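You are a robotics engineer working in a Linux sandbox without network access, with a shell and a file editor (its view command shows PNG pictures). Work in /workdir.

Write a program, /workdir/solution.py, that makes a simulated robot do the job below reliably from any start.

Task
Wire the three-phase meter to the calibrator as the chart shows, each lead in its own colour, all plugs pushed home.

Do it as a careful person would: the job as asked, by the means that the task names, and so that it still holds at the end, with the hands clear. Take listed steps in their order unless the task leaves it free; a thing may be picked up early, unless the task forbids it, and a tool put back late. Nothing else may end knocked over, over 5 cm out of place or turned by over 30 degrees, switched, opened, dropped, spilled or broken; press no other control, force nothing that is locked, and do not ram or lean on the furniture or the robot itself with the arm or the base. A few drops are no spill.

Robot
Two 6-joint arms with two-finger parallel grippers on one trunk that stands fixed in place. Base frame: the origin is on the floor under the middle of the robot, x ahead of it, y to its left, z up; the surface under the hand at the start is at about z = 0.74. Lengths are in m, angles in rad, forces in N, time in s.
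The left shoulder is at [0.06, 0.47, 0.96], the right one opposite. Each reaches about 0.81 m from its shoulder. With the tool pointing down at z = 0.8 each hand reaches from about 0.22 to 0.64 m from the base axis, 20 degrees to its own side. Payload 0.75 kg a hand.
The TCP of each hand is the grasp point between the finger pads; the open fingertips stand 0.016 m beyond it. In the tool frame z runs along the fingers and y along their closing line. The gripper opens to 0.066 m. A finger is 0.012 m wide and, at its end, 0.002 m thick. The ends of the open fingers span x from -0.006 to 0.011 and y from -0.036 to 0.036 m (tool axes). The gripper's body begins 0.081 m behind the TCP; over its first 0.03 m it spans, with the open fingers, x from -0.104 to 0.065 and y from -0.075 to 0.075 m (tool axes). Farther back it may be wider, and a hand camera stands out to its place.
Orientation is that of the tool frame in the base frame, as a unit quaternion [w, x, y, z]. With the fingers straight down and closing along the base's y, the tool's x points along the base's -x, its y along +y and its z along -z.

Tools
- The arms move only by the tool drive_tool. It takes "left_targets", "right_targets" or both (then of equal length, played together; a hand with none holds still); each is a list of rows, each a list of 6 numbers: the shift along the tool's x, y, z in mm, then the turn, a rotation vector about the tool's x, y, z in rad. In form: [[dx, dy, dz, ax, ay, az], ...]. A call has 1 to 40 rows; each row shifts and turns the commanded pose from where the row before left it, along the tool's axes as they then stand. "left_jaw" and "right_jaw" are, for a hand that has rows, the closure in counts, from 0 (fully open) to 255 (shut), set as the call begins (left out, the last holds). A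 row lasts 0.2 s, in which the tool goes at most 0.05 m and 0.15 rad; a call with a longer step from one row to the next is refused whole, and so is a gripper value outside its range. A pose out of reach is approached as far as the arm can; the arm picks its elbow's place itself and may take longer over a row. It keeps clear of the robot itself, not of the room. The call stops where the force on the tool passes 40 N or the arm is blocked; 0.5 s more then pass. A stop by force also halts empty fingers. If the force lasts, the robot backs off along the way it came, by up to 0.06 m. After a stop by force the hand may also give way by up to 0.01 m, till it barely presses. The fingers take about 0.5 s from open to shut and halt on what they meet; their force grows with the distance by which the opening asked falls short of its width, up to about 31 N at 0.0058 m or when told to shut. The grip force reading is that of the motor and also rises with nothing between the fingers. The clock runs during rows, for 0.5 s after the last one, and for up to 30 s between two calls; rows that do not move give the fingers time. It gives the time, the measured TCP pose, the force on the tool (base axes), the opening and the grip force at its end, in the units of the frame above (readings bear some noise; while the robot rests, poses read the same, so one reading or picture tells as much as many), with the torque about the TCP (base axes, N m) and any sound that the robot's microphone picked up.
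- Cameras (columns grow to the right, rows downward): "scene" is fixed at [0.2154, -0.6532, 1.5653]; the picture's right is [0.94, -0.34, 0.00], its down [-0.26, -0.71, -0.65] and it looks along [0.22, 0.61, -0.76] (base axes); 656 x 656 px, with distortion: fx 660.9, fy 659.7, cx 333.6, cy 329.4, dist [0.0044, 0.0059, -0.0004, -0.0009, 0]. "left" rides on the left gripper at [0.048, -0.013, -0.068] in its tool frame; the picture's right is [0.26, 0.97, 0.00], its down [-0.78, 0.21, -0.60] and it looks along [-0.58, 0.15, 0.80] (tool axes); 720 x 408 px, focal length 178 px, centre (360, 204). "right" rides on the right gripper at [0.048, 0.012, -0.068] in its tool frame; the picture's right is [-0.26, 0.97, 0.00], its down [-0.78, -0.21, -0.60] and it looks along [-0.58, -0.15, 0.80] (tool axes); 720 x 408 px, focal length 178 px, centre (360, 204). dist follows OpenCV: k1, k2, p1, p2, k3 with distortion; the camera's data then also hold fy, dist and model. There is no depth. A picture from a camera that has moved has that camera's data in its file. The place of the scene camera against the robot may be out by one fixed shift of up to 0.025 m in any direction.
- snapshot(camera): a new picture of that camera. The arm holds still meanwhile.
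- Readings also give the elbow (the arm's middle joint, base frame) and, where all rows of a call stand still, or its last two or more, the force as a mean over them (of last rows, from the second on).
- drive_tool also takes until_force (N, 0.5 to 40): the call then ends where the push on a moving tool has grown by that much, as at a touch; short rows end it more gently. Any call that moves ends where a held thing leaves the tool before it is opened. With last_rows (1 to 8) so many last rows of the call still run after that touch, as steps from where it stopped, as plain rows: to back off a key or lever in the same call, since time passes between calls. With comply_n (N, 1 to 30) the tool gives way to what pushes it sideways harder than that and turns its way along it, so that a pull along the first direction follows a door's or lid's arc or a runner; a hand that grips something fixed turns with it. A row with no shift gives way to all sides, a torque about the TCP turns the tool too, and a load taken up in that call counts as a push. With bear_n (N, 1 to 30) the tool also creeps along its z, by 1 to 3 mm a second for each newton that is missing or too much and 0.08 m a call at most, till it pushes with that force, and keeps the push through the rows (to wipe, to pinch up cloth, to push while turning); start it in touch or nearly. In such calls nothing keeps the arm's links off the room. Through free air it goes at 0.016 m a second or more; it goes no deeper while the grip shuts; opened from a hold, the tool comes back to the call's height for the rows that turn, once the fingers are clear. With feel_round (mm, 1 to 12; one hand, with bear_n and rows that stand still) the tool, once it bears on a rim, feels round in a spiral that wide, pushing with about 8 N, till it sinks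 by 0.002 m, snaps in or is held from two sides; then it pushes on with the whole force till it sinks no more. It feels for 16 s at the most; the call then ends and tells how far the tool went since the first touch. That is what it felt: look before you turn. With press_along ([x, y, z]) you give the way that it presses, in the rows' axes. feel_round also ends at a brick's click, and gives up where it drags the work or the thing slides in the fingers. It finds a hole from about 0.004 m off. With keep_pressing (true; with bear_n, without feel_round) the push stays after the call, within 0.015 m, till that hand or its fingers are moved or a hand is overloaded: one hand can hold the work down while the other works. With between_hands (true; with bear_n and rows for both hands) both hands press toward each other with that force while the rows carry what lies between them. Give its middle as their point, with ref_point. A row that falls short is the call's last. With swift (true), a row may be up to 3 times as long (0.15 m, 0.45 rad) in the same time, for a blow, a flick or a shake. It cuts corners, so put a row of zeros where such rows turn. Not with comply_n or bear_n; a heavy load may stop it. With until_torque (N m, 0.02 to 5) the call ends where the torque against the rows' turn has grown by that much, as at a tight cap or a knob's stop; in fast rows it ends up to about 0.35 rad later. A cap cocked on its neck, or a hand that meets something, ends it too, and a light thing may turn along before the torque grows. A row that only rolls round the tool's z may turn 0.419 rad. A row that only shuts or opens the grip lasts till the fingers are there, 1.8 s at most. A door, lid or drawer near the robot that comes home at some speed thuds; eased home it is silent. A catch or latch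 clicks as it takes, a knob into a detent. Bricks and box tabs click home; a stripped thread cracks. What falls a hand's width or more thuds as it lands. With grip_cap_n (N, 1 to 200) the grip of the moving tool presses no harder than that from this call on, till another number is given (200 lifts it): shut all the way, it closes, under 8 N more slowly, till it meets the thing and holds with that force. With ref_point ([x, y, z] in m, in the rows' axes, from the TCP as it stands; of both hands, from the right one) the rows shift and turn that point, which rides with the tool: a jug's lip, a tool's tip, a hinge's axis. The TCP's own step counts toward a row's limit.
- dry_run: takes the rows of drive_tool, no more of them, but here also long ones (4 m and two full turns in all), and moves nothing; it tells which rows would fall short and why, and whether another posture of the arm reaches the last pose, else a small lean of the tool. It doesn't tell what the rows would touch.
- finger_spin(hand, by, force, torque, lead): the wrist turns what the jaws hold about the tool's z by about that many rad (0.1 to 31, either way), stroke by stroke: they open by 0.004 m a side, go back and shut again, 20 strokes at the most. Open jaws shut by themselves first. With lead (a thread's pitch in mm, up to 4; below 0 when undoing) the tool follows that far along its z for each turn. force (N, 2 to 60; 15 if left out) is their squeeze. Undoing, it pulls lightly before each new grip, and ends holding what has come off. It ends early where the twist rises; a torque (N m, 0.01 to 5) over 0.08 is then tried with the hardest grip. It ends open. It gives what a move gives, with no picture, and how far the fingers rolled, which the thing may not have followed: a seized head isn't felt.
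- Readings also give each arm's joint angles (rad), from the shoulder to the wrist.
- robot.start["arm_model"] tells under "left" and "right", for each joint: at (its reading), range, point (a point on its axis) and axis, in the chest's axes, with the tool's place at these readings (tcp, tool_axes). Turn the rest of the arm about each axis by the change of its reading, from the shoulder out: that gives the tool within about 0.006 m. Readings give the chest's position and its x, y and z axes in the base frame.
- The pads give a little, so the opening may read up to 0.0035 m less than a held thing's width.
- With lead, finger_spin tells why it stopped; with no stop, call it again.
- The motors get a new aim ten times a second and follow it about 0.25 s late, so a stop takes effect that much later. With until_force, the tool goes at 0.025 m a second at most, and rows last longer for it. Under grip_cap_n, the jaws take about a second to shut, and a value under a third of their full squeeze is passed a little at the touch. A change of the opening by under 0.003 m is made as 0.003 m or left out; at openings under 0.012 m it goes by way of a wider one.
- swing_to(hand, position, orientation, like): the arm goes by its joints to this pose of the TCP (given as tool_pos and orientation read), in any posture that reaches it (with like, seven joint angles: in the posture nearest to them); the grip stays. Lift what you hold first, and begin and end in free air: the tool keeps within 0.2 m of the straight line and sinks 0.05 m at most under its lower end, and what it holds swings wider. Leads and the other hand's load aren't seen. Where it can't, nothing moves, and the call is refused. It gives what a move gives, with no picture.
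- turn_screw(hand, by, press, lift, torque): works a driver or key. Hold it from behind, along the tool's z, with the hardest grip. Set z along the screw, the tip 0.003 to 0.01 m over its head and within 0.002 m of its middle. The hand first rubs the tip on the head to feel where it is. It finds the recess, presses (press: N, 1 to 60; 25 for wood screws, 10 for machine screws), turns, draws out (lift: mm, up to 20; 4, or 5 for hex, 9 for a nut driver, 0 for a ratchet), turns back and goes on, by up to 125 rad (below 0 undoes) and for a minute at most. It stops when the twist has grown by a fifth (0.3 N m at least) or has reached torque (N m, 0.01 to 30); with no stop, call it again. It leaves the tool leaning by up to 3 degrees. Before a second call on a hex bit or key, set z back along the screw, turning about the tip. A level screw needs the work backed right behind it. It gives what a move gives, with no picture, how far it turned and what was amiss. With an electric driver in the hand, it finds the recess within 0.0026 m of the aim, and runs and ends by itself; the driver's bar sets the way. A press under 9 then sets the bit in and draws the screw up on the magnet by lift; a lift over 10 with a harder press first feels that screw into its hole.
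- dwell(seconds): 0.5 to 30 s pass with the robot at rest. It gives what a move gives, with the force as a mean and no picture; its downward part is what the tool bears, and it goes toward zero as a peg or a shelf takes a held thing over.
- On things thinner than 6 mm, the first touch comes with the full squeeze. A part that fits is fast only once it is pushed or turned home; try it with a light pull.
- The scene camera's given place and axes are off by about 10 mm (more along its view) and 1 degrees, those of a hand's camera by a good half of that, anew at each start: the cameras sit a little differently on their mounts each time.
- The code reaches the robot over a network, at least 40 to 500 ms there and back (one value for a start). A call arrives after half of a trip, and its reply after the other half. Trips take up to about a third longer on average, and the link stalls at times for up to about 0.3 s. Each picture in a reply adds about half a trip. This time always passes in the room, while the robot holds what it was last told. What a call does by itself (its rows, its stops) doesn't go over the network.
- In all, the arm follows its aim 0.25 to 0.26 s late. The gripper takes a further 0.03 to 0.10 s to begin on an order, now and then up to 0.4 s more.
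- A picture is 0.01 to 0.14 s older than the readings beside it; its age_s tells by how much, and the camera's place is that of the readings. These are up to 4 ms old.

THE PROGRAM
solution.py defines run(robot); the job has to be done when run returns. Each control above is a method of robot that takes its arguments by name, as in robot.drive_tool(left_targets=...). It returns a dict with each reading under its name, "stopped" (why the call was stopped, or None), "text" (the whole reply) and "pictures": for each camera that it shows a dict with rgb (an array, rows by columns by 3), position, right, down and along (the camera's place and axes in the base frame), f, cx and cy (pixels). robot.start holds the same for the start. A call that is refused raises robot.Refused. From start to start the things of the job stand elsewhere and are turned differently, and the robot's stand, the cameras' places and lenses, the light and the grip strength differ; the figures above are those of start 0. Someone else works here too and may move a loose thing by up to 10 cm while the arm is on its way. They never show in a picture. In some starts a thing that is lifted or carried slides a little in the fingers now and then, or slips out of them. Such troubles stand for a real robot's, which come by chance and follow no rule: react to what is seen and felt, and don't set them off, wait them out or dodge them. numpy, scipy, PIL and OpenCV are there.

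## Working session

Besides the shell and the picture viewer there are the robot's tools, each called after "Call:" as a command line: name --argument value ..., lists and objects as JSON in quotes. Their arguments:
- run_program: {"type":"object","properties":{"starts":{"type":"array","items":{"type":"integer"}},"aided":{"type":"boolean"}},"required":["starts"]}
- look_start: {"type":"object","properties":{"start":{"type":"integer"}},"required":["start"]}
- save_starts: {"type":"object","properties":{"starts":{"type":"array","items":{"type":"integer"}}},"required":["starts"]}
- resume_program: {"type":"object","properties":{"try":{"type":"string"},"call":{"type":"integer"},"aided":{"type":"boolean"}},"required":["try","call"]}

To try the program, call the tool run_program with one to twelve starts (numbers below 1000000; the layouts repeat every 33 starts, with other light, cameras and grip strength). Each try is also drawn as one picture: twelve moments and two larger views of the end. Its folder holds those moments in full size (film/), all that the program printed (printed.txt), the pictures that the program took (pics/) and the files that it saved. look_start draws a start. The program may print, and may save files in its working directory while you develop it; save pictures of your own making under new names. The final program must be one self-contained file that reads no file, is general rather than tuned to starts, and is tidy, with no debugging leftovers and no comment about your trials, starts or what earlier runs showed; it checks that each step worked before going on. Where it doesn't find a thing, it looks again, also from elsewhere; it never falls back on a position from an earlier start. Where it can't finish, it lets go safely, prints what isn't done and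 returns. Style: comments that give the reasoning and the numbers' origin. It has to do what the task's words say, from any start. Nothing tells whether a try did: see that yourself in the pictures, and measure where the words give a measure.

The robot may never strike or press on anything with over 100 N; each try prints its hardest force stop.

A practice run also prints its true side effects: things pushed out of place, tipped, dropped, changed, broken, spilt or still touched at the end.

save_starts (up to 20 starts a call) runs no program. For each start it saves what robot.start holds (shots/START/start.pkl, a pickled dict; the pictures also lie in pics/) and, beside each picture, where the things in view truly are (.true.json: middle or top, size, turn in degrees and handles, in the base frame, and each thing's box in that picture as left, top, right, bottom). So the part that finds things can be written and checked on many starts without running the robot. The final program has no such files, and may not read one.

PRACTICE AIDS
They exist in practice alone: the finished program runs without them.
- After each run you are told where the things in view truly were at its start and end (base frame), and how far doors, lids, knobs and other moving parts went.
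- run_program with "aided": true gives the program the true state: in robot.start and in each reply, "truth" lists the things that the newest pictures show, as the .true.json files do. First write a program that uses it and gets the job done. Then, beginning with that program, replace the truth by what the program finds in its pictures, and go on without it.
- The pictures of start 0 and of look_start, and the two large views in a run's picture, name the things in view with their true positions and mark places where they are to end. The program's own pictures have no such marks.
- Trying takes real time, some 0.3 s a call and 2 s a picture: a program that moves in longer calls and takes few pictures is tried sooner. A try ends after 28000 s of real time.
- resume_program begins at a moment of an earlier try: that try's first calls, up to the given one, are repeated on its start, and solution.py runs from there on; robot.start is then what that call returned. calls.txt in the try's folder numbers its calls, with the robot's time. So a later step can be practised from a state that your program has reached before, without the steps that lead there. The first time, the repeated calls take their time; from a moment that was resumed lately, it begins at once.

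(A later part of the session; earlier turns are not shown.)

```bash
cd /workdir; cat src/10_geom* src/20_shot* src/30_arm*
```

```text
import copy
import itertools

import cv2
import numpy as np
from scipy.optimize import least_squares, linear_sum_assignment
from scipy.spatial import ConvexHull
from scipy.spatial.transform import Rotation

MM = 0.001
HANDS = ("left", "right")
SIDE = {"left": 1, "right": -1}
UP = np.array([0.0, 0.0, 1.0])
OPEN = 66 * MM


class Trouble(Exception):
    """A step that didn't work out."""


# ------------------------------------------------------------------ geometry

def turn(vector):
    return Rotation.from_rotvec(vector).as_matrix()


def turn_of(matrix):
    return Rotation.from_matrix(matrix).as_rotvec()


def frame(position=(0, 0, 0), axes=np.eye(3)):
    T = np.eye(4)
    T[:3, :3], T[:3, 3] = axes, position
    return T


def inverse(T):
    return frame(-T[:3, :3].T @ T[:3, 3], T[:3, :3].T)


def nudge(T, d):
    """T shifted by d[:3] and turned by d[3:], both in its own axes."""
    return T @ frame(d[:3], turn(d[3:]))


def apply(T, points):
    return np.asarray(points) @ T[:3, :3].T + T[:3, 3]


def box(*spans):
    """The corners of a box, or the points of a grid, from their x, y and z in mm."""
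    return MM * np.array(list(itertools.product(*spans)), float)


def apart(A, B):
    return np.linalg.norm(A[:3, 3] - B[:3, 3])


def heading(T):
    return np.arctan2(T[1, 0], T[0, 0])


def first(entry):
    return entry[0]


def solve(misfit, spread, x=None, rounds=10, doubt=3.0):
    """Least squares for unknowns that are expected within about spread of zero.

    misfit is in units of its noise; beyond doubt a measurement loses its say (Cauchy weights)."""
    spread = np.asarray(spread, float)
    x = np.zeros(len(spread)) if x is None else np.array(x, float)
    for _ in range(rounds):
        r = misfit(x)
        J = np.array([(misfit(x + 1e-3 * d) - r) / 1e-3 for d in np.diag(spread)])
        weighted = J / (1 + (r / doubt) ** 2)
        step = -np.linalg.solve(weighted @ J.T + np.eye(len(x)), weighted @ r + x / spread)
        x += step * spread
        if np.abs(step).max() < 0.01:
            break
    return x


# ---------------------------------------------------------------- the fingers
# Tool axes, y counted from the finger's face; fitted to the fingers' outlines in the hand cameras.

WEDGE = MM * np.array([[-1.8, 0.13, 15.6], [8.55, 0.13, 16.1], [-2, 1.5, 15.6], [6.9, 1.5, 16.1],
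                       [-16.75, 4.2, -27], [20.5, 4.2, -27], [-13, 20.9, -27], [16.55, 20.9, -27]])
KNUCKLE = np.vstack([WEDGE[4:], MM * np.array(
    [[x, y, z] for x, z in ((24, -42), (29, -48), (29.5, -54), (25, -59), (21, -62), (-28, -62))
     for y in (3, 22.5)])])
CARRIAGE = box((-29, 21), (0, 24), (-58, -90))


def finger_solids(gap, parts=(WEDGE, KNUCKLE, CARRIAGE)):
    return [(part + [0, gap / 2, 0]) * [1, side, 1] for side in (1, -1) for part in parts]


def crosses(planes, origin, points):
    """Whether the line of sight from origin to each point passes through a convex solid."""
    along = (points - origin) @ planes[:, :3].T
    along = np.where(np.abs(along) < 1e-12, 1e-12, along)
    t = -(planes[:, :3] @ origin + planes[:, 3]) / along
    enter = np.maximum(np.where(along < 0, t, 0).max(-1), 0)
    return enter < np.minimum(np.where(along > 0, t, 1).min(-1), 1)


def faces(solid):
    return np.unique(ConvexHull(solid).equations.round(7), axis=0)


# ------------------------------------------------------------------- pictures

def sample(image, uv):
    """Bilinear samples of an image at any array of pixel positions."""
    flat = np.clip(np.nan_to_num(uv.reshape(-1, 2)), -5000, 5000).astype(np.float32)
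    padded = np.vstack([flat, np.zeros((512 - len(flat) % 512, 2), np.float32)])
    out = cv2.remap(image, padded.reshape(-1, 512, 2), None, cv2.INTER_LINEAR,
                    borderMode=cv2.BORDER_REPLICATE)
    return out.reshape((-1,) + image.shape[2:])[:len(flat)].reshape(uv.shape[:-1] + image.shape[2:])


def find_edges(image, uv, normal, reach):
    """Along each normal, how many pixels off the image rises most steeply, and by how much."""
    s = np.arange(-reach - 1.5, reach + 1.51, 0.5)
    line = uv[:, None] + s[None, :, None] * normal[:, None]
    across = (normal[:, ::-1] * [1, -1])[:, None]
    profile = sum(sample(image, line + k * across) for k in (-1, 0, 1)) / 3
    rise, s = profile[:, 4:] - profile[:, :-4], s[2:-2]
    k = np.clip(np.argmax(rise * np.exp(-0.5 * (s / (1.2 * reach)) ** 2), 1), 1, len(s) - 2)
    a, b, c = (rise[np.arange(len(k)), k + d] for d in (-1, 0, 1))
    return s[k] + 0.5 * np.clip(0.5 * (a - c) / np.minimum(a - 2 * b + c, -1e-6), -1, 1), b


def roundness(image, valid, patterns):
    """For each pattern of concentric circles (radius, weight), how well the edges round each
    pixel follow it, up to 1. Edge directions go in as doubled angles, so that dark on light
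    and light on dark count alike."""
    image = cv2.GaussianBlur(image, (0, 0), 0.7)
    gx, gy = (cv2.Sobel(image, cv2.CV_32F, *d) / 8 for d in ((1, 0), (0, 1)))
    weight = valid / ((gx * gx + gy * gy).sum(2) + 15)
    cos2, sin2 = (gx * gx - gy * gy).sum(2) * weight, 2 * (gx * gy).sum(2) * weight
    dy, dx = np.mgrid[-16:17, -16:17]
    r, phi = np.hypot(dx, dy), np.arctan2(dy, dx)
    scores = []
    for pattern in patterns:
        circles = [np.exp(-0.5 * ((r - radius) / 0.8) ** 2) * (r > 0) for radius, _ in pattern]
        kernel = sum(share * circle / circle.sum() for circle, (_, share) in zip(circles, pattern))
        scores.append(cv2.filter2D(cos2, -1, kernel * np.cos(2 * phi))
                      + cv2.filter2D(sin2, -1, kernel * np.sin(2 * phi)))
    return np.array(scores)


def peak(score):
    """Row and column of the highest score, to a fraction of a cell."""
    i, j = np.unravel_index(np.argmax(score), score.shape)
    if not (0 < i < score.shape[0] - 1 and 0 < j < score.shape[1] - 1):
        return None
    return np.array([k + 0.5 * (a - c) / min(a - 2 * b + c, -1e-9)
                     for k, (a, b, c) in ((i, score[i - 1:i + 2, j]), (j, score[i, j - 1:j + 2]))])


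class Shot:
    """A hand camera's picture, with the joint angles and the finger gap that it was taken at."""

    def __init__(self, picture, arm, joints):
        self.rgb = picture["rgb"].astype(np.float32)
        self.f = picture["f"]
        self.middle = np.array([picture["cx"], picture["cy"]]) - 0.5
        self.arm, self.joints, self.gap = arm, joints, arm.gap
        self.screens = [faces(solid) for solid in finger_solids(self.gap)]
        self.locate()

    def locate(self):
        self.hand, self.mount = self.arm.pose(self.joints), self.arm.mount()

    @property
    def camera(self):
        return self.hand @ self.mount

    def pixels(self, points, camera=None):
        q = apply(inverse(self.camera if camera is None else camera), points)
        return self.middle + self.f * q[..., :2] / np.maximum(q[..., 2:], 1e-4)

    def rays(self, uv):
        d = (np.asarray(uv) - self.middle) / self.f
        return np.concatenate([d, np.ones(d.shape[:-1] + (1,))], -1) @ self.camera[:3, :3].T

    def inside(self, uv):
        return ((uv > 3) & (uv < np.array(self.rgb.shape[1::-1]) - 4)).all(-1)

    def behind(self, solids):
        """The same picture, with these convex solids known to hide things as the fingers do."""
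        shot = copy.copy(self)
        shot.screens = self.screens + [faces(apply(inverse(self.hand), solid)) for solid in solids]
        return shot

    def visible(self, points, margin=0.0):
        """Points in the picture that no finger or other screen, grown by margin, hides."""
        local = apply(inverse(self.hand), points)
        seen = self.inside(self.pixels(points))
        for planes in self.screens:
            seen &= ~crosses(planes - [0, 0, 0, margin], self.mount[:3, 3], local)
        return seen

    def outline(self, solids, spacing):
        """Points on the outline of a union of convex solids, their outward normals in the
        picture, and the solid and the two corners that each comes from."""
        hulls = []
        for solid in solids:
            uv = self.pixels(solid)
            order = cv2.convexHull(uv.astype(np.float32), returnPoints=False)[:, 0]
            edge = uv[np.roll(order, -1)] - uv[order]
            length = np.maximum(np.linalg.norm(edge, axis=1), 1e-9)
            normal = edge[:, ::-1] * [1, -1] / length[:, None]
            normal *= np.sign(((uv[order] - uv.mean(0)) * normal).sum(1))[:, None]
            hulls.append((order, uv[order], length, normal))
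        found = []
        for k, (solid, (order, _, length, normal)) in enumerate(zip(solids, hulls)):
            run = np.r_[0, np.cumsum(length)]
            at = np.arange(spacing / 2, run[-1], spacing)
            e = np.searchsorted(run, at) - 1
            t = ((at - run[e]) / length[e])[:, None]
            i, j = order[e], np.roll(order, -1)[e]
            points = solid[i] * (1 - t) + solid[j] * t
            beside = self.pixels(points) + normal[e]
            free = np.ones(len(at), bool)
            for other, (_, corners, _, normals) in enumerate(hulls):
                if other != k:
                    free &= (beside @ normals.T - (corners * normals).sum(1)).max(1) > 0
            found.append(np.c_[points, normal[e], np.full(len(at), k), i, j][free])
        found = np.vstack(found)
        return found[:, :3], found[:, 3:5], found[:, 5:].astype(int)


def find_fingers(arm, shots):
    """Sets the camera's place on the hand from the outline of the dark fingertips, and returns
    the misfit of that outline, in pixels, as a function of the camera's pose on the hand."""
    images = [np.log(shot.rgb.mean(2) + 30) for shot in shots]

    def tips(shot):
        shot.locate()
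        solids = [apply(shot.hand, s) for s in finger_solids(shot.gap, [WEDGE])]
        points, normal, source = shot.outline(solids, 4)
        keep = (source[:, 1:].min(1) < 4) & shot.inside(shot.pixels(points))
        return apply(inverse(shot.hand), points[keep]), normal[keep]

    def misfit(mount):
        return np.concatenate([((shot.pixels(points, mount) - uv) * normal).sum(1)
                               for shot, points, normal, uv in seen])

    # The mount is off by about 6 mm: try shifts of up to three times that.
    shifts = box(*[range(-18, 19, 2)] * 3)
    contrast = np.zeros(len(shifts))
    arm.errors[12:] = 0
    for shot, image in zip(shots, images):
        points, normal = (a[::2] for a in tips(shot))
        uv = shot.pixels(points - shifts[:, None], arm.nominal)
        soft = cv2.GaussianBlur(image, (0, 0), 2)
        contrast += (sample(soft, uv + 3 * normal) - sample(soft, uv - 3 * normal)).mean(1)
    arm.errors[12:15] = arm.nominal[:3, :3].T @ shifts[np.argmax(contrast)]
    for reach in (6, 4, 2, 2):
        seen = []
        for shot, image in zip(shots, images):
            points, normal = tips(shot)
            uv = shot.pixels(points, shot.mount)
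            offset, rise = find_edges(image, uv, normal, reach)
            ok = rise > 0.15
            seen.append((shot, points[ok], normal[ok], (uv + offset[:, None] * normal)[ok]))
        arm.errors[12:] = solve(lambda d: misfit(nudge(arm.nominal, d)) / (reach / 2),
                                arm.SPREAD[12:], arm.errors[12:], doubt=0.5)
    if (np.abs(misfit(arm.mount())) < 0.7).sum() < 60:
        raise Trouble(f"the {arm.name} camera doesn't show the fingertips clearly")
    return misfit


# ------------------------------------------------------------- arm kinematics

MOVING = [0, 1, 3, 4, 5, 6]     # the readings list seven joints; the third is fixed


class Chain:
    """Kinematics of one arm from robot.start["arm_model"]."""

    def __init__(self, model, chest):
        self.at = np.array(model["at"])[MOVING]
        self.limits = np.array(model["range"])[MOVING]
        self.points = apply(chest, np.array(model["point"])[MOVING])
        axes = np.array(model["axis"])[MOVING] @ chest[:3, :3].T
        self.axes = axes / np.linalg.norm(axes, axis=1)[:, None]
        self.skew = np.array([np.cross(np.eye(3), axis) for axis in self.axes])
        self.tool = chest @ frame(model["tcp"], turn(turn_of(np.array(model["tool_axes"]).T)))

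    def forward(self, q, jacobian=False):
        a = (q - self.at)[:, None, None]
        turns = np.eye(3) + np.sin(a) * self.skew + (1 - np.cos(a)) * self.skew @ self.skew
        R, t, axes, points = np.eye(3), np.zeros(3), [], []
        for axis, point, Q in zip(self.axes, self.points, turns):
            axes.append(R @ axis)
            points.append(R @ point + t)
            R, t = R @ Q, t + R @ (point - Q @ point)
        T = frame(t, R) @ self.tool
        if not jacobian:
            return T
        return T, np.vstack([np.cross(axes, T[:3, 3] - points).T, np.transpose(axes)])

    def joints(self, target, q):
        """The joint angles nearest to q that give this pose, and whether they truly do."""
        q = np.array(q, float)
        for _ in range(40):
            T, J = self.forward(q, True)
            error = np.r_[target[:3, 3] - T[:3, 3], turn_of(target[:3, :3] @ T[:3, :3].T)]
            if np.abs(error).max() < 1e-5:
                return q, bool(((q > self.limits[:, 0]) & (q < self.limits[:, 1])).all())
            step = np.linalg.solve(J.T @ J + 1e-5 * np.eye(6), J.T @ error)
            q += step / max(1, np.abs(step).max() / 0.3)
        return q, False


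class Arm:
    """One arm with its camera. All poses are true ones, in the room, unless called read."""

    # Expected sizes of what the readings don't tell: the joints' zeros, the place of the arm's
    # foot, the place of the hand on its flange and the pose of the camera on the hand.
    SPREAD = np.r_[0.02, 0.01, 0.01, [0.04] * 3, [5 * MM] * 3, [MM] * 3, [6 * MM] * 3, [0.009] * 3]
    # How far each joint's aim must lead before friction lets it move (rad, measured, rounded down).
    PLAY = np.array([4.5, 12, 6, 2, 2, 4]) * 1e-3
    # N m per rad that each joint falls short of its aim (measured).
    STIFFNESS = np.array([77.0, 230, 230, 55, 90, 30])

    def __init__(self, robot, name):
        self.robot, self.name, self.side = robot, name, SIDE[name]
        start = robot.start
        self.chain = Chain(start["arm_model"][name],
                           frame(start["chest position"], np.array(start["chest axes"]).T))
        self.errors = np.zeros(len(self.SPREAD))
        self.sag = np.zeros(6)          # where the joints rest, friction aside, against their aim
        self.lead = np.zeros(6)
        self.snapped = False            # whether a plug was heard to snap home
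        self.take(start)
        self.aim, self.q_aim, self.q_rest = self.read, self.q, self.q
        self.nominal = inverse(self.read) @ camera_frame(start["pictures"][name])

    def take(self, reply):
        self.snapped |= "snap" in reply["text"].partition("heard")[2]
        w, x, y, z = reply[self.name + "_orientation"]
        self.read = frame(reply[self.name + "_tool_pos"], Rotation.from_quat([x, y, z, w]).as_matrix())
        self.q = self.chain.joints(self.read, np.array(reply[self.name + "_joint angles"])[MOVING])[0]
        self.gap = reply[self.name + "_grip_width"]
        self.force = np.array(reply.get(self.name + "_mean force", reply[self.name + "_wrist_force"]))

    def pose(self, q=None, errors=None):
        e = self.errors if errors is None else errors
        return frame(e[6:9]) @ self.chain.forward((self.q if q is None else q) + e[:6]) @ frame(e[9:12])

    def mount(self, errors=None):
        return nudge(self.nominal, (self.errors if errors is None else errors)[12:])

    def joints_for(self, pose, near=None):
        e = self.errors
        q, reached = self.chain.joints(frame(-e[6:9]) @ pose @ frame(-e[9:12]),
                                       (self.q if near is None else near) + e[:6])
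        return q - e[:6], reached

    def ease(self, pose):
        """How freely the arm can move at a pose: 0.08 at best, 0 when stretched or out of reach."""
        q, reached = self.joints_for(pose, self.q_rest)
        if not reached or q[4] < 0:     # past the straight wrist it would have to flip over
            return 0.0
        J = self.chain.forward(q, True)[1] * np.repeat([1, 0.25], 3)[:, None]
        return np.linalg.svd(J, compute_uv=False)[-1]

    def look(self):
        return self.shot(self.robot.snapshot(camera=self.name)["pictures"][self.name])

    def shot(self, picture):
        q = self.chain.joints(camera_frame(picture) @ inverse(self.nominal), self.q)[0]
        return Shot(picture, self, q)

    def drive(self, aims, gap=None):
        """Lead the arm's aim through these joint angles, one row each, and set the fingers."""
        jaw = {} if gap is None else {self.name + "_jaw": int(round(255 * (1 - gap / OPEN)))}
        rows = []
        for q in aims:
            step = inverse(self.aim) @ self.chain.forward(q)
            # A row may go 0.05 m and 0.15 rad at most.
            parts = 1 + int(max(np.linalg.norm(step[:3, 3]) / 0.045, np.linalg.norm(turn_of(step[:3, :3])) / 0.135))
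            for self.q_aim in np.linspace(self.q_aim, q, parts + 1)[1:]:
                step = inverse(self.aim) @ self.chain.forward(self.q_aim)
                rows.append(np.r_[step[:3, 3] / MM, turn_of(step[:3, :3])].tolist())
                self.aim = self.chain.forward(self.q_aim)
        for k in range(0, len(rows), 40):
            reply = self.robot.drive_tool(**{self.name + "_targets": rows[k:k + 40]}, **jaw)
            self.take(reply)
            if reply["stopped"]:
                self.aim, self.q_aim = self.read, self.q     # a stop drops the rest of the aim
                raise Trouble(f"the {self.name} arm was stopped: {reply['stopped']}")

    def move(self, *poses, gap=None, stride=30 * MM, learn=True):
        """Go in straight lines through these poses, at most stride a row, and end slowly, since
        a quick stop overshoots. Each joint's aim leads by its play in the way that it turns."""
        path = [self.q]
        for pose in straight([self.pose(), *poses], stride):
            q, reached = self.joints_for(pose, path[-1])
            if not reached or np.abs(q - path[-1]).max() > 0.6:
                raise Trouble(f"the {self.name} arm can't reach {pose[:3, 3].round(3)}")
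            path.append(q)
        path = np.array(path)
        aims = []
        for before, q in zip(path, path[1:]):
            self.lead = np.clip(self.lead + (q - before) / 0.004, -1, 1)
            aims.append(q + self.lead * self.PLAY - self.sag)
        self.drive(aims, gap)
        if learn:
            self.sag += 0.45 * (self.q - path[-1])      # under half, as the aim jitters by a millimetre

    def set_fingers(self, gap):
        self.drive([self.q_aim] * 3, gap)

    def press(self, pose, force, rows, sway=()):
        """Aim for a pose, and past it by as much as it takes to bear on it with this force;
        then, bearing on, sway through some poses near it."""
        q = self.joints_for(pose)[0]
        torque = self.chain.forward(q, True)[1][:3].T @ force
        past = self.lead * self.PLAY - self.sag + torque / self.STIFFNESS
        self.drive([*np.linspace(self.q_aim, q + past, rows + 1)[1:],
                    *(self.joints_for(other, q)[0] + past for other in sway), *[q + past] * 3])

    def sparing(self, force):
        """This level force, with as much across it as keeps the first joint within the 8.6 N m
        that it gives before the arm counts as blocked."""
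        lever = self.chain.forward(self.q, True)[1][:3, 0]
        across = np.cross(UP, force)
        excess = lever @ force - np.clip(lever @ force, -8.6, 8.6)
        return force - across * excess / (lever @ across) if excess else force

    def relax(self):
        """Stop bearing on anything, where the hand is."""
        self.lead[:] = 0
        self.press(self.pose(), np.zeros(3), 4)


def camera_frame(picture):
    axes = np.array([picture["right"], picture["down"], picture["along"]]).T
    return frame(picture["position"], turn(turn_of(axes)))


def straight(poses, stride):
    """Poses a row apart along straight lines; a turn of 1 rad counts as 0.25 m. The rows
    shrink toward the end by halves, down to 2.5 mm."""
    steps = [(b[:3, 3] - a[:3, 3], turn_of(b[:3, :3] @ a[:3, :3].T)) for a, b in zip(poses, poses[1:])]
    run = np.cumsum([0] + [max(np.linalg.norm(d), 0.25 * np.linalg.norm(w), 1e-6) for d, w in steps])
    left, row = [0.0], 2.5 * MM
    while left[-1] + row < run[-1]:
        left.append(left[-1] + row)
        row = min(2 * row, stride)
    for s in run[-1] - np.array(left[::-1]):
        k = min(np.searchsorted(run, s), len(steps)) - 1
        t = (s - run[k]) / (run[k + 1] - run[k])
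        yield frame(poses[k][:3, 3] + t * steps[k][0], turn(t * steps[k][1]) @ poses[k][:3, :3])


def hand_at(position, tilt=0.0, yaw=0.0, roll=0.0):
    """A hand pose: fingers down, tipped forward by tilt, rolled about the way ahead, then
    turned about the vertical (degrees)."""
    axes = Rotation.from_euler("ZXY", [yaw, roll, -tilt], degrees=True).as_matrix()
    return frame(position, axes @ np.diag([-1.0, 1.0, -1.0]))
```

```bash
cd /workdir; cat src/40_rings* src/50_chart* src/60_plugs*
```

```text
# ---------------------------------------------------------------- the sockets
# A unit's frame: origin amid its socket row, x into the unit, y to the left, z up.
# Sizes as measured on the units.

PITCH, RING, HOLE = 32 * MM, 8.8 * MM, 2.3 * MM
SOCKETS = np.array([[0, (2.5 - k) * PITCH, 0] for k in range(6)])
SOCKET_HEIGHT = 36 * MM         # over the mat
TABLE = 0.74                    # roughly, as the robot's description gives it
CALIBRATOR, METER = 0, 1
CASES = [box((0, 110), (-102, 102), (-36, top)) for top in (54, 35)]


def find_rows(shot):
    """Rows of six socket rings in a picture: (whether the panel is light, their pixels)."""
    # Seen by a level camera that looks along x, rings on an upright panel are circles.
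    focal = 200.0
    y, z = np.meshgrid(np.arange(420, -420, -1) / focal, np.arange(20, -230, -1) / focal)
    uv = shot.pixels(shot.camera[:3, 3] + np.stack([np.ones_like(y), y, z], -1))
    level = sample(shot.rgb, uv)
    radii = 5 * 1.12 ** np.arange(9)
    scores = roundness(level, shot.inside(uv), [((r, 0.65), (r * HOLE / RING, 0.35)) for r in radii])
    score, size = np.max(scores, 0), radii[np.argmax(scores, 0)]
    rows, cols = np.nonzero((score > 0.25) & (score == cv2.dilate(score, np.ones((11, 11)))))
    spots, sizes = np.c_[cols, rows].astype(float), size[rows, cols]
    found = []
    for a, b in itertools.permutations(range(len(spots)), 2):
        step = spots[b] - spots[a]
        if abs(step[1]) > 0.25 * step[0] or not 0.7 < step[0] / sizes[a] * RING / PITCH < 1.4:
            continue
        row = [a, b]
        while len(row) < 6:
            step = spots[row[-1]] - spots[row[-2]]
            miss = np.linalg.norm((spots - spots[row[-1]] - step) * [1, 1.5], axis=1)
            if miss.min() > 0.14 * step[0]:
                break
            row.append(int(np.argmin(miss)))
        if len(row) == 6:
            between = sample(level, (spots[row[1:]] + spots[row[:-1]]) / 2).mean()
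            ring = sample(level, spots[row] + sizes[row, None] * [0, 0.65]).mean()
            found.append((score[rows[row], cols[row]].mean(), between > ring, uv[rows[row], cols[row]]))
    return [(bool(light), uv) for _, light, uv in sorted(found, key=lambda row: -row[0])]


def measure_ring(shot, socket, reach):
    """The pixel of a socket's middle, sought within reach of its frame, and how clear it is.

    The panel is redrawn as seen from the front. Round the true middle the colours fall into
    concentric zones, so the share of their variance that such zones explain peaks there."""
    cell = 0.5 * MM
    half, span = 23, int(reach / cell) + 1
    y, z = np.meshgrid(*[np.arange(half + span, -half - span - 1, -1) * cell] * 2)
    points = apply(socket, np.stack([0 * y, y, z], -1))
    seen = shot.visible(points, 0.7 * MM).astype(np.float32)
    if seen.sum() < 300:
        return None, 0.0
    patch = sample(shot.rgb, shot.pixels(points))
    patch = (patch - patch[seen > 0].mean(0)) * seen[..., None]
    r = np.hypot(*np.mgrid[-half:half + 1, -half:half + 1]) * cell
    bounds = [-MM, HOLE - 0.5 * MM, HOLE + 0.3 * MM, 3.6 * MM, RING - 1.3 * MM, RING - 0.4 * MM,
              RING + 0.4 * MM, RING + 1.2 * MM, RING + 2.4 * MM]
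    discs = [np.clip((b - r) / cell + 0.5, 0, 1).astype(np.float32) for b in bounds]

    def sums(image, kernel):
        return cv2.filter2D(image, -1, kernel)[half:-half, half:-half]

    count, explained = sums(seen, discs[-1]) + 1e-3, 0
    for inner, outer in zip(discs, discs[1:]):
        explained = explained + (sums(patch, outer - inner) ** 2).sum(2) / (sums(seen, outer - inner) + 1)
    mean = (sums(patch, discs[-1]) ** 2).sum(2) / count
    share = (explained - mean) / (sums((patch ** 2).sum(2), discs[-1]) - mean + 30 * count)
    share *= count > 0.6 * discs[-1].sum()
    best = peak(share)
    if best is None or count[tuple(best.round().astype(int))] < 0.66 * discs[-1].sum():
        return None, 0.0
    dz, dy = (span - best) * cell
    return shot.pixels(apply(socket, [0, dy, dz])), float(share.max())


class Bench:
    """Where the two units stand. Their socket rings also serve to calibrate the arms: the
    readings are up to 25 mm off, but by the same joint and camera errors all through the job."""

    def __init__(self):
        self.places = {}        # unit: x, y, z, heading
        self.rings = {}         # shot: units, socket numbers and pixels of the rings in it
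        self.fingers = {}       # arm: what find_fingers gave

    def unit(self, unit, place=None):
        place = self.places[unit] if place is None else place
        return frame(place[:3], turn([0, 0, place[3]]))

    def socket(self, unit, number):
        return self.unit(unit) @ frame(SOCKETS[number])

    @property
    def mat(self):
        return np.mean([place[2] for place in self.places.values()]) - SOCKET_HEIGHT

    @property
    def middle(self):
        """A frame on the mat, between the two panels."""
        place = np.mean(list(self.places.values()), 0) - [0, 0, SOCKET_HEIGHT, 0]
        return self.unit(None, place)

    def cases(self):
        return [apply(self.unit(unit), CASES[unit]) for unit in self.places]

    def in_sight(self, shot, points, margin):
        seen = shot.visible(points, margin)
        for case in self.cases():
            seen &= ~crosses(faces(case) - [0, 0, 0, margin], shot.camera[:3, 3], points)
        return seen

    def discover(self, shot):
        """Takes note of the socket rows in a picture; tells whether there were any."""
        found = {}
        for light, uv in find_rows(shot):
            ahead = shot.camera[:3, 3] + 0.2 * shot.rays(uv.mean(0))

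            def misfit(d):
                return (shot.pixels(apply(self.unit(None, np.r_[ahead, 0] + d), SOCKETS)) - uv).ravel()

            d = solve(misfit, [0.2, 0.2, 0.2, 0.3], doubt=30)
            # The chart's dots form rows too, but higher up and about twice as far apart.
            place = np.r_[ahead, 0] + d
            if abs(place[2] - TABLE - SOCKET_HEIGHT) < 45 * MM and np.abs(misfit(d)).max() < 5:
                unit = CALIBRATOR if light else METER
                found.setdefault(unit, uv)
                self.places.setdefault(unit, place)
        if found:
            self.rings[shot] = (np.repeat(list(found), 6), np.tile(range(6), len(found)),
                                np.vstack(list(found.values())))
        return bool(found)

    def rings_in(self, shot, reach):
        """Units, socket numbers and pixels of the rings within reach of where they should show."""
        found = []
        for unit, number in itertools.product(self.places, range(6)):
            socket = self.socket(unit, number)
            eye = apply(inverse(socket), shot.camera[:3, 3])
            # A ring that is far off or seen at a glancing angle is under three pixels wide.
            if -eye[0] / (eye @ eye) * shot.f * RING > 3 and shot.visible(socket[None, :3, 3] - [MM, 0, 0])[0]:
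                uv, clear = measure_ring(shot, socket, reach)
                if clear > 0.55:
                    found.append((unit, number, uv))
        return tuple(np.array(column) for column in zip(*found))

    def measure(self, shot, reach):
        """Takes note of a picture's rings for the next adjustment."""
        self.rings[shot] = self.rings_in(shot, reach)
        if not self.rings[shot]:
            del self.rings[shot]

    def track(self, shot, unit):
        """Follows a unit that has slid a little; returns how many of its free rings were seen."""
        rings = [(number, uv) for seen, number, uv in zip(*self.rings_in(shot, 8 * MM)) if seen == unit]
        if not rings:
            return 0
        numbers, uv = (np.array(column) for column in zip(*rings))

        def misfit(d):
            return shot.pixels(apply(self.unit(unit, self.places[unit] + d), SOCKETS[numbers])) - uv

        d = solve(lambda d: misfit(d).ravel() / 0.4, [2 * MM, 2 * MM, 0.05 * MM, 0.015])
        agree = (np.abs(misfit(d)).max(1) < 1).sum()
        note("track", unit, numbers, d * 1000, np.abs(misfit(d)).max(1))
        if agree > len(rings) / 2:
            self.places[unit] = self.places[unit] + d
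        return agree

    def adjust(self):
        """Fits the arms' errors and the units' places to all rings and fingertips seen."""
        arms, units = list(self.fingers), list(self.places)
        size = len(Arm.SPREAD)

        def unpack(x):
            errors = dict(zip(arms, x[:size * len(arms)].reshape(-1, size)))
            return errors, {u: self.places[u] + d for u, d in zip(units, x[size * len(arms):].reshape(-1, 4))}

        def ring_misfits(errors, places):
            points = np.zeros((2, 6, 3))
            for unit in units:
                points[unit] = apply(self.unit(unit, places[unit]), SOCKETS)
            mounts = {arm: arm.mount(errors[arm]) for arm in arms}
            return [(shot.pixels(points[unit, number], shot.arm.pose(shot.joints, errors[shot.arm])
                                 @ mounts[shot.arm]) - uv).ravel()
                    for shot, (unit, number, uv) in self.rings.items()]

        def misfit(x):
            errors, places = unpack(x)
            # Rings are good to 0.3 px; the fingers' edge points share the errors of their model.
            return np.concatenate([r / 0.3 for r in ring_misfits(errors, places)]
                                  + [self.fingers[arm](arm.mount(errors[arm])) / 1.0 for arm in arms])

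        x = np.r_[np.ravel([arm.errors for arm in arms]), np.zeros(4 * len(units))]
        spread = np.r_[np.tile(Arm.SPREAD, len(arms)), np.tile([0.1, 0.1, 0.1, 0.3], len(units))]
        errors, self.places = unpack(solve(misfit, spread, x, rounds=12))
        for arm in arms:
            arm.errors = errors[arm]
        for shot in self.rings:
            shot.locate()
        return dict(zip(self.rings, ring_misfits(errors, self.places)))


# ------------------------------------------------------- colours and the chart

HUES = ("red", "yellow", "green", "blue")
COLOURS = HUES + ("white", "black")


def paint(rgb, grey, colour):
    """How much of a lead's colour a pixel has: about 0 for the grey given, 1 for the lead.

    Hues go by saturation (0.4 to 0.6 on the leads), which shade leaves alone. White and black
    go by brightness: they are about twice and half as bright as the mat."""
    r, g, b = np.moveaxis((rgb + 8) / (grey + 8), -1, 0).astype(np.float32)
    high, low = np.maximum(np.maximum(r, g), b), np.minimum(np.minimum(r, g), b)
    if colour == "white":
        return np.clip(np.log(low) / 0.6, -1, 1.2)
    if colour == "black":
        return np.clip(-np.log(high) / 0.6, -0.5, 2)
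    lead, usual = {"red": (r - g - np.abs(g - b) / 2, 0.6), "yellow": (np.minimum(r, g) - b, 0.6),
                   "green": (g - np.maximum(r, b), 0.45), "blue": (b - np.maximum(r, g), 0.4)}[colour]
    return np.clip(lead / (high + 0.1) / usual, 0, 1.3)


def name_colour(rgb, paper):
    hue = max(HUES, key=lambda colour: paint(rgb, paper, colour))
    if paint(rgb, paper, hue) > 0.4:
        return hue
    return "black" if paint(rgb, paper, "black") > 1 else "white"


def read_chart(shot, bench):
    """For each colour, its socket on the calibrator and on the meter; None if that isn't clear.

    The chart draws each lead as a line in its colour, from a dot in the upper row (the
    calibrator's sockets) to one in the lower row (the meter's). It leans back by 30 degrees
    behind the units, with dots of 9 mm radius 64 mm apart; the search leaves room round that."""
    board = bench.middle @ frame((0.125, 0, 0), turn([0, np.radians(30), 0]))
    y, z = np.meshgrid(np.arange(300, -300, -1) * MM, np.arange(300, 30, -1) * MM)
    points = apply(board, np.stack([0 * y, y, z], -1))
    image, seen = sample(shot.rgb, shot.pixels(points)), bench.in_sight(shot, points, 0.0)
    dots = roundness(image, seen, [((radius, 1),) for radius in (7.5, 8.5, 9.5)]).max(0)
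    near = np.clip(cv2.dilate(dots, np.ones((5, 5))), 0, 0.6)
    pitches = np.arange(52, 76, 0.5)
    scores = np.array([sum(np.roll(near, -round(k * pitch), 1) for k in range(6)) for pitch in pitches])
    rows = []
    for _ in range(2):
        p, i, j = np.unravel_index(np.argmax(scores), scores.shape)
        columns = (j + np.arange(6) * pitches[p]).round().astype(int)
        if scores[p, i, j] < 6 * 0.4 or columns[-1] >= image.shape[1] or not seen[i, columns].all():
            return None
        paper = np.median(image[i, columns[0]:columns[-1]], 0)
        spots = cv2.blur(image, (5, 5))[i, columns]
        rows.append((i, [name_colour(spot, paper) for spot in spots]))
        scores[:, max(i - 40, 0):i + 40] = 0
    (_, upper), (_, lower) = sorted(rows)
    if not set(upper) == set(lower) == set(COLOURS):
        return None
    return {colour: (upper.index(colour), lower.index(colour)) for colour in upper}


# ------------------------------------------------------------------ the plugs
# A plug's frame: origin amid its body, x toward the pin. Sizes as measured on the plugs.

THICK, FRONT, TIP, TAIL = 13 * MM, 14.5 * MM, 30 * MM, -27 * MM


def prism(x0, x1, half, radius):
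    """A length of square section with rounded corners (round if radius is half); mm."""
    section = [(np.sign(c) * (half - radius) + radius * c, np.sign(s) * (half - radius) + radius * s)
               for a in np.radians(np.arange(11.25, 360, 22.5)) for c, s in [(np.cos(a), np.sin(a))]]
    return MM * np.array([(x, y, z) for x in (x0, x1) for y, z in section])


# The body, the three steps of the boot and the first bit of cable; the bare pin has no colour.
PLUG = [prism(-14.4, 14.4, 6.35, 3), prism(-19.1, -14.4, 4, 4), prism(-23.5, -19.1, 3.6, 3.6),
        prism(-26.8, -23.5, 3, 3), prism(-35, -26.8, 1.9, 1.9)]
# By how many pixels a plug's colour bleeds over its edge.
BLEED = {"red": 0.5, "yellow": 1.0, "green": 0.5, "blue": 0.7, "white": 0.4, "black": -0.1}
# How far off a plug that lies flat may be from where it was found: shifts, then turns.
FLAT = [3 * MM, 3 * MM, 0.7 * MM, 0.05, 0.04, 0.15]
# How far the table's top reaches, from the middle between the panels: x, then y.
MAT = ((-0.255, 0.18), (-0.42, 0.42))


class Sight:
    """One picture, searched for the plugs of one colour."""

    def __init__(self, shot, bench, colour):
        self.shot, self.bench, self.colour = shot, bench, colour
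        eye = shot.camera[:3, 3]
        rays = shot.rays(np.mgrid[4:shot.rgb.shape[1]:8, 4:shot.rgb.shape[0]:8].reshape(2, -1).T)
        ground = eye + rays * (eye[2] - bench.mat) / np.maximum(-rays[:, 2:], 1e-3)
        x, y, _ = apply(inverse(bench.middle), ground).T
        on_mat = (x > -0.22) & (x < 0.07) & (np.abs(y) < 0.4) & bench.in_sight(shot, ground, 2 * MM)
        if on_mat.sum() < 20:
            raise Trouble("the picture shows no mat")
        self.grey = np.median(sample(shot.rgb, shot.pixels(ground[on_mat])), 0)
        self.paint, self.blurred = paint(shot.rgb, self.grey, colour), {}

    def outline(self, pose, spacing):
        """The visible outline of a plug: points in its own frame, normals in the picture, and
        the share of the whole outline that they make up."""
        shot = self.shot
        if apply(inverse(shot.camera), pose[:3, 3])[2] < 40 * MM or not shot.inside(shot.pixels(pose[:3, 3])):
            return np.zeros((0, 3)), np.zeros((0, 2)), 0.0
        points, normal, _ = shot.outline([apply(pose, solid) for solid in PLUG], spacing)
        local = apply(inverse(pose), points)
        real = local[:, 0] > -34 * MM       # the cable goes on
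        keep = real & shot.visible(points, 0.5 * MM)
        if self.colour == "black":          # no contrast against a finger
            keep &= shot.visible(shot.camera[:3, 3] + 0.3 * shot.rays(shot.pixels(points) + 3 * normal))
        return local[keep], normal[keep], keep.sum() / max(real.sum(), 1)

    def scale(self, pose):
        """Pixels to a millimetre at a plug."""
        return self.shot.f * MM / max(apply(inverse(self.shot.camera), pose[:3, 3])[2], 0.03)

    def contrast(self, pose, shifts):
        """For each shift of a pose, how much the colour falls off across the plug's outline."""
        scale = self.scale(pose)
        blur = max(round(3 * 0.7 * scale) / 3, 0.5)
        if blur not in self.blurred:
            self.blurred[blur] = cv2.GaussianBlur(self.paint, (0, 0), blur)
        local, normal, _ = self.outline(pose, max(2 * scale, 1.5))
        if len(local) < 9:
            return np.zeros(len(shifts))
        uv = self.shot.pixels(apply(pose, local + shifts[:, None]))
        inside, outside = (sample(self.blurred[blur], uv + way * max(1.5 * scale, 1.2) * normal) for way in (-1, 1))
        return (inside - outside).clip(-1, 0.6).mean(1)

    def edges(self, pose, reach):
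        """Finds edges within reach (mm) of a plug's outline. Returns a function of the pose that
        gives each one's misfit in units of its noise, and which of them are clear; None if too
        little of the plug is in view."""
        local, normal, share = self.outline(pose, 2)
        if share < 0.3 or len(local) < 12:
            return None
        scale, uv = self.scale(pose), self.shot.pixels(apply(pose, local))
        offset, rise = find_edges(-self.paint, uv, normal, max(round(2 * reach * scale) / 2, 1.5))
        edge = uv + (offset[:, None] - BLEED[self.colour]) * normal
        noise = max(0.5 * reach * scale, 0.6)
        return lambda pose: ((self.shot.pixels(apply(pose, local)) - edge) * normal).sum(1) / noise, rise > 0.15

    def filled(self, pose):
        """Whether a plug at this pose would be of the right colour all along."""
        core = apply(pose, box(range(-24, 13, 2), (-1.5, 0, 1.5), [0]))
        core = core[self.shot.visible(core, 0.5 * MM)]
        return len(core) > 8 and np.percentile(sample(self.paint, self.shot.pixels(core)), 25) > 0.35

    def ground_plan(self, height):
        """The picture redrawn from above at 1 mm a cell, for things at that height over the
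        mat: each cell's place, its pixel and whether it is in good view."""
        x, y = np.meshgrid(*(np.arange(a, b, MM) for a, b in MAT), indexing="ij")
        places = apply(self.bench.middle, np.stack([x, y, 0 * x + height], -1))
        some = places[::3, ::3]
        seen = self.bench.in_sight(self.shot, some, MM)
        seen &= np.linalg.norm(some - self.shot.camera[:3, 3], axis=-1) < 0.33     # a cable is 2 px wide
        return places, self.shot.pixels(places), seen.repeat(3, 0).repeat(3, 1)[:len(x), :x.shape[1]]

    def lying(self):
        """(agreement, pose) of what may be plugs that lie on the mat, clearest first."""
        places, uv, seen = self.ground_plan(THICK / 2)
        plan = sample(self.paint, uv)
        # A plug's body is what holds a disc of 9 mm, as no cable does, but none of 35 mm.
        small, large = (cv2.morphologyEx(plan, cv2.MORPH_OPEN, cv2.getStructuringElement(cv2.MORPH_ELLIPSE, (k, k)))
                        for k in (9, 35))
        blobs = cv2.GaussianBlur((small - large) * seen * (small > 0.35), (0, 0), 5)
        found = []
        for _ in range(40):         # shadows may well outdo a black plug here
            i, j = np.unravel_index(np.argmax(blobs), blobs.shape)
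            if blobs[i, j] < 0.15:
                break
            blobs[max(i - 16, 0):i + 17, max(j - 16, 0):j + 17] = 0
            poses = [frame(places[i, j], turn(a * UP)) for a in np.radians(range(0, 360, 10))]
            agree, pose = fit([self], search([self], poses, box(range(-14, 15, 2), np.arange(-6, 7, 1.5), [0])), FLAT)
            if agree > 0.4 and self.filled(pose) and all(apart(pose, other) > 10 * MM for _, other in found):
                found.append((agree, pose))
        return sorted(found, key=first, reverse=True)

    def clutter(self):
        """From above, at 1 mm a cell: 1 where something thin lies or the mat ends, nan where unseen."""
        _, uv, seen = self.ground_plan(2 * MM)
        plan = cv2.GaussianBlur(sample(self.shot.rgb, uv), (0, 0), 1).astype(np.uint8)
        bare = cv2.medianBlur(plan, 21).astype(np.float32)
        hue = bare / self.grey
        marked = (np.abs(plan / (bare + 1) - 1).max(2) > 0.15) | (hue.max(2) > 1.2 * hue.min(2))
        return np.where(seen, marked, np.nan).astype(np.float32)


def search(sights, poses, shifts):
    """Of these poses, each with all these shifts, the one with most contrast at its outline."""
    scores = np.array([sum(sight.contrast(pose, shifts) for sight in sights) for pose in poses])
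    i, j = np.unravel_index(np.argmax(scores), scores.shape)
    return poses[i] @ frame(shifts[j])


def fit(sights, pose, spread):
    """The share of a plug's outline that agrees with the pictures, and its pose refined on their
    edges. spread is how far each of its shifts and turns may plausibly go."""
    d = np.zeros(6)
    for reach in (2.0, 1.2, 0.8):
        views = [view for view in (sight.edges(nudge(pose, d), reach) for sight in sights) if view]
        if not views:
            return 0.0, pose
        d = solve(lambda d: np.concatenate([misfit(nudge(pose, d))[clear] for misfit, clear in views]),
                  spread, d, doubt=1.0)
    pose = nudge(pose, d)
    return np.mean([np.mean(clear & (np.abs(misfit(pose)) < 1.45)) for misfit, clear in views]), pose


def locate(sights, pose):
    """(agreement, pose) of a plug in several pictures, given a pose that suits the first.

    Mostly it lies flat. On other leads it rests higher, at a slope or rolled, which the first
    picture hardly shows: such poses are tried along its line of sight."""
    eye, mat = sights[0].shot.camera[:3, 3], sights[0].bench.mat

    def at(height):
        return eye + (pose[:3, 3] - eye) * (eye[2] - mat - THICK / 2 - height) / (eye[2] - pose[2, 3])

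    level = frame(at(0), turn(heading(pose) * UP))
    flat = fit(sights, search(sights, [level], box(range(-3, 4), range(-2, 3), [0])), FLAT)
    across = np.cross(level[:3, 0], eye - level[:3, 3])
    across /= np.linalg.norm(across)
    poses = [frame(at(height * MM), turn(slope * across) @ level[:3, :3] @ turn([roll, 0, 0]))
             for height in range(0, 50, 3) for slope in np.radians(range(-30, 31, 10)) for roll in (0, np.pi / 4)]
    raised = fit(sights, search(sights, poses, box((-3, -1.5, 0, 1.5, 3), (-1, 0, 1), [0])), [3 * MM] * 3 + [0.3, 0.15, 0.15])
    note("locate", flat[0], flat[1], raised[0], raised[1])
    return raised if raised[0] > flat[0] + 0.08 else flat
```

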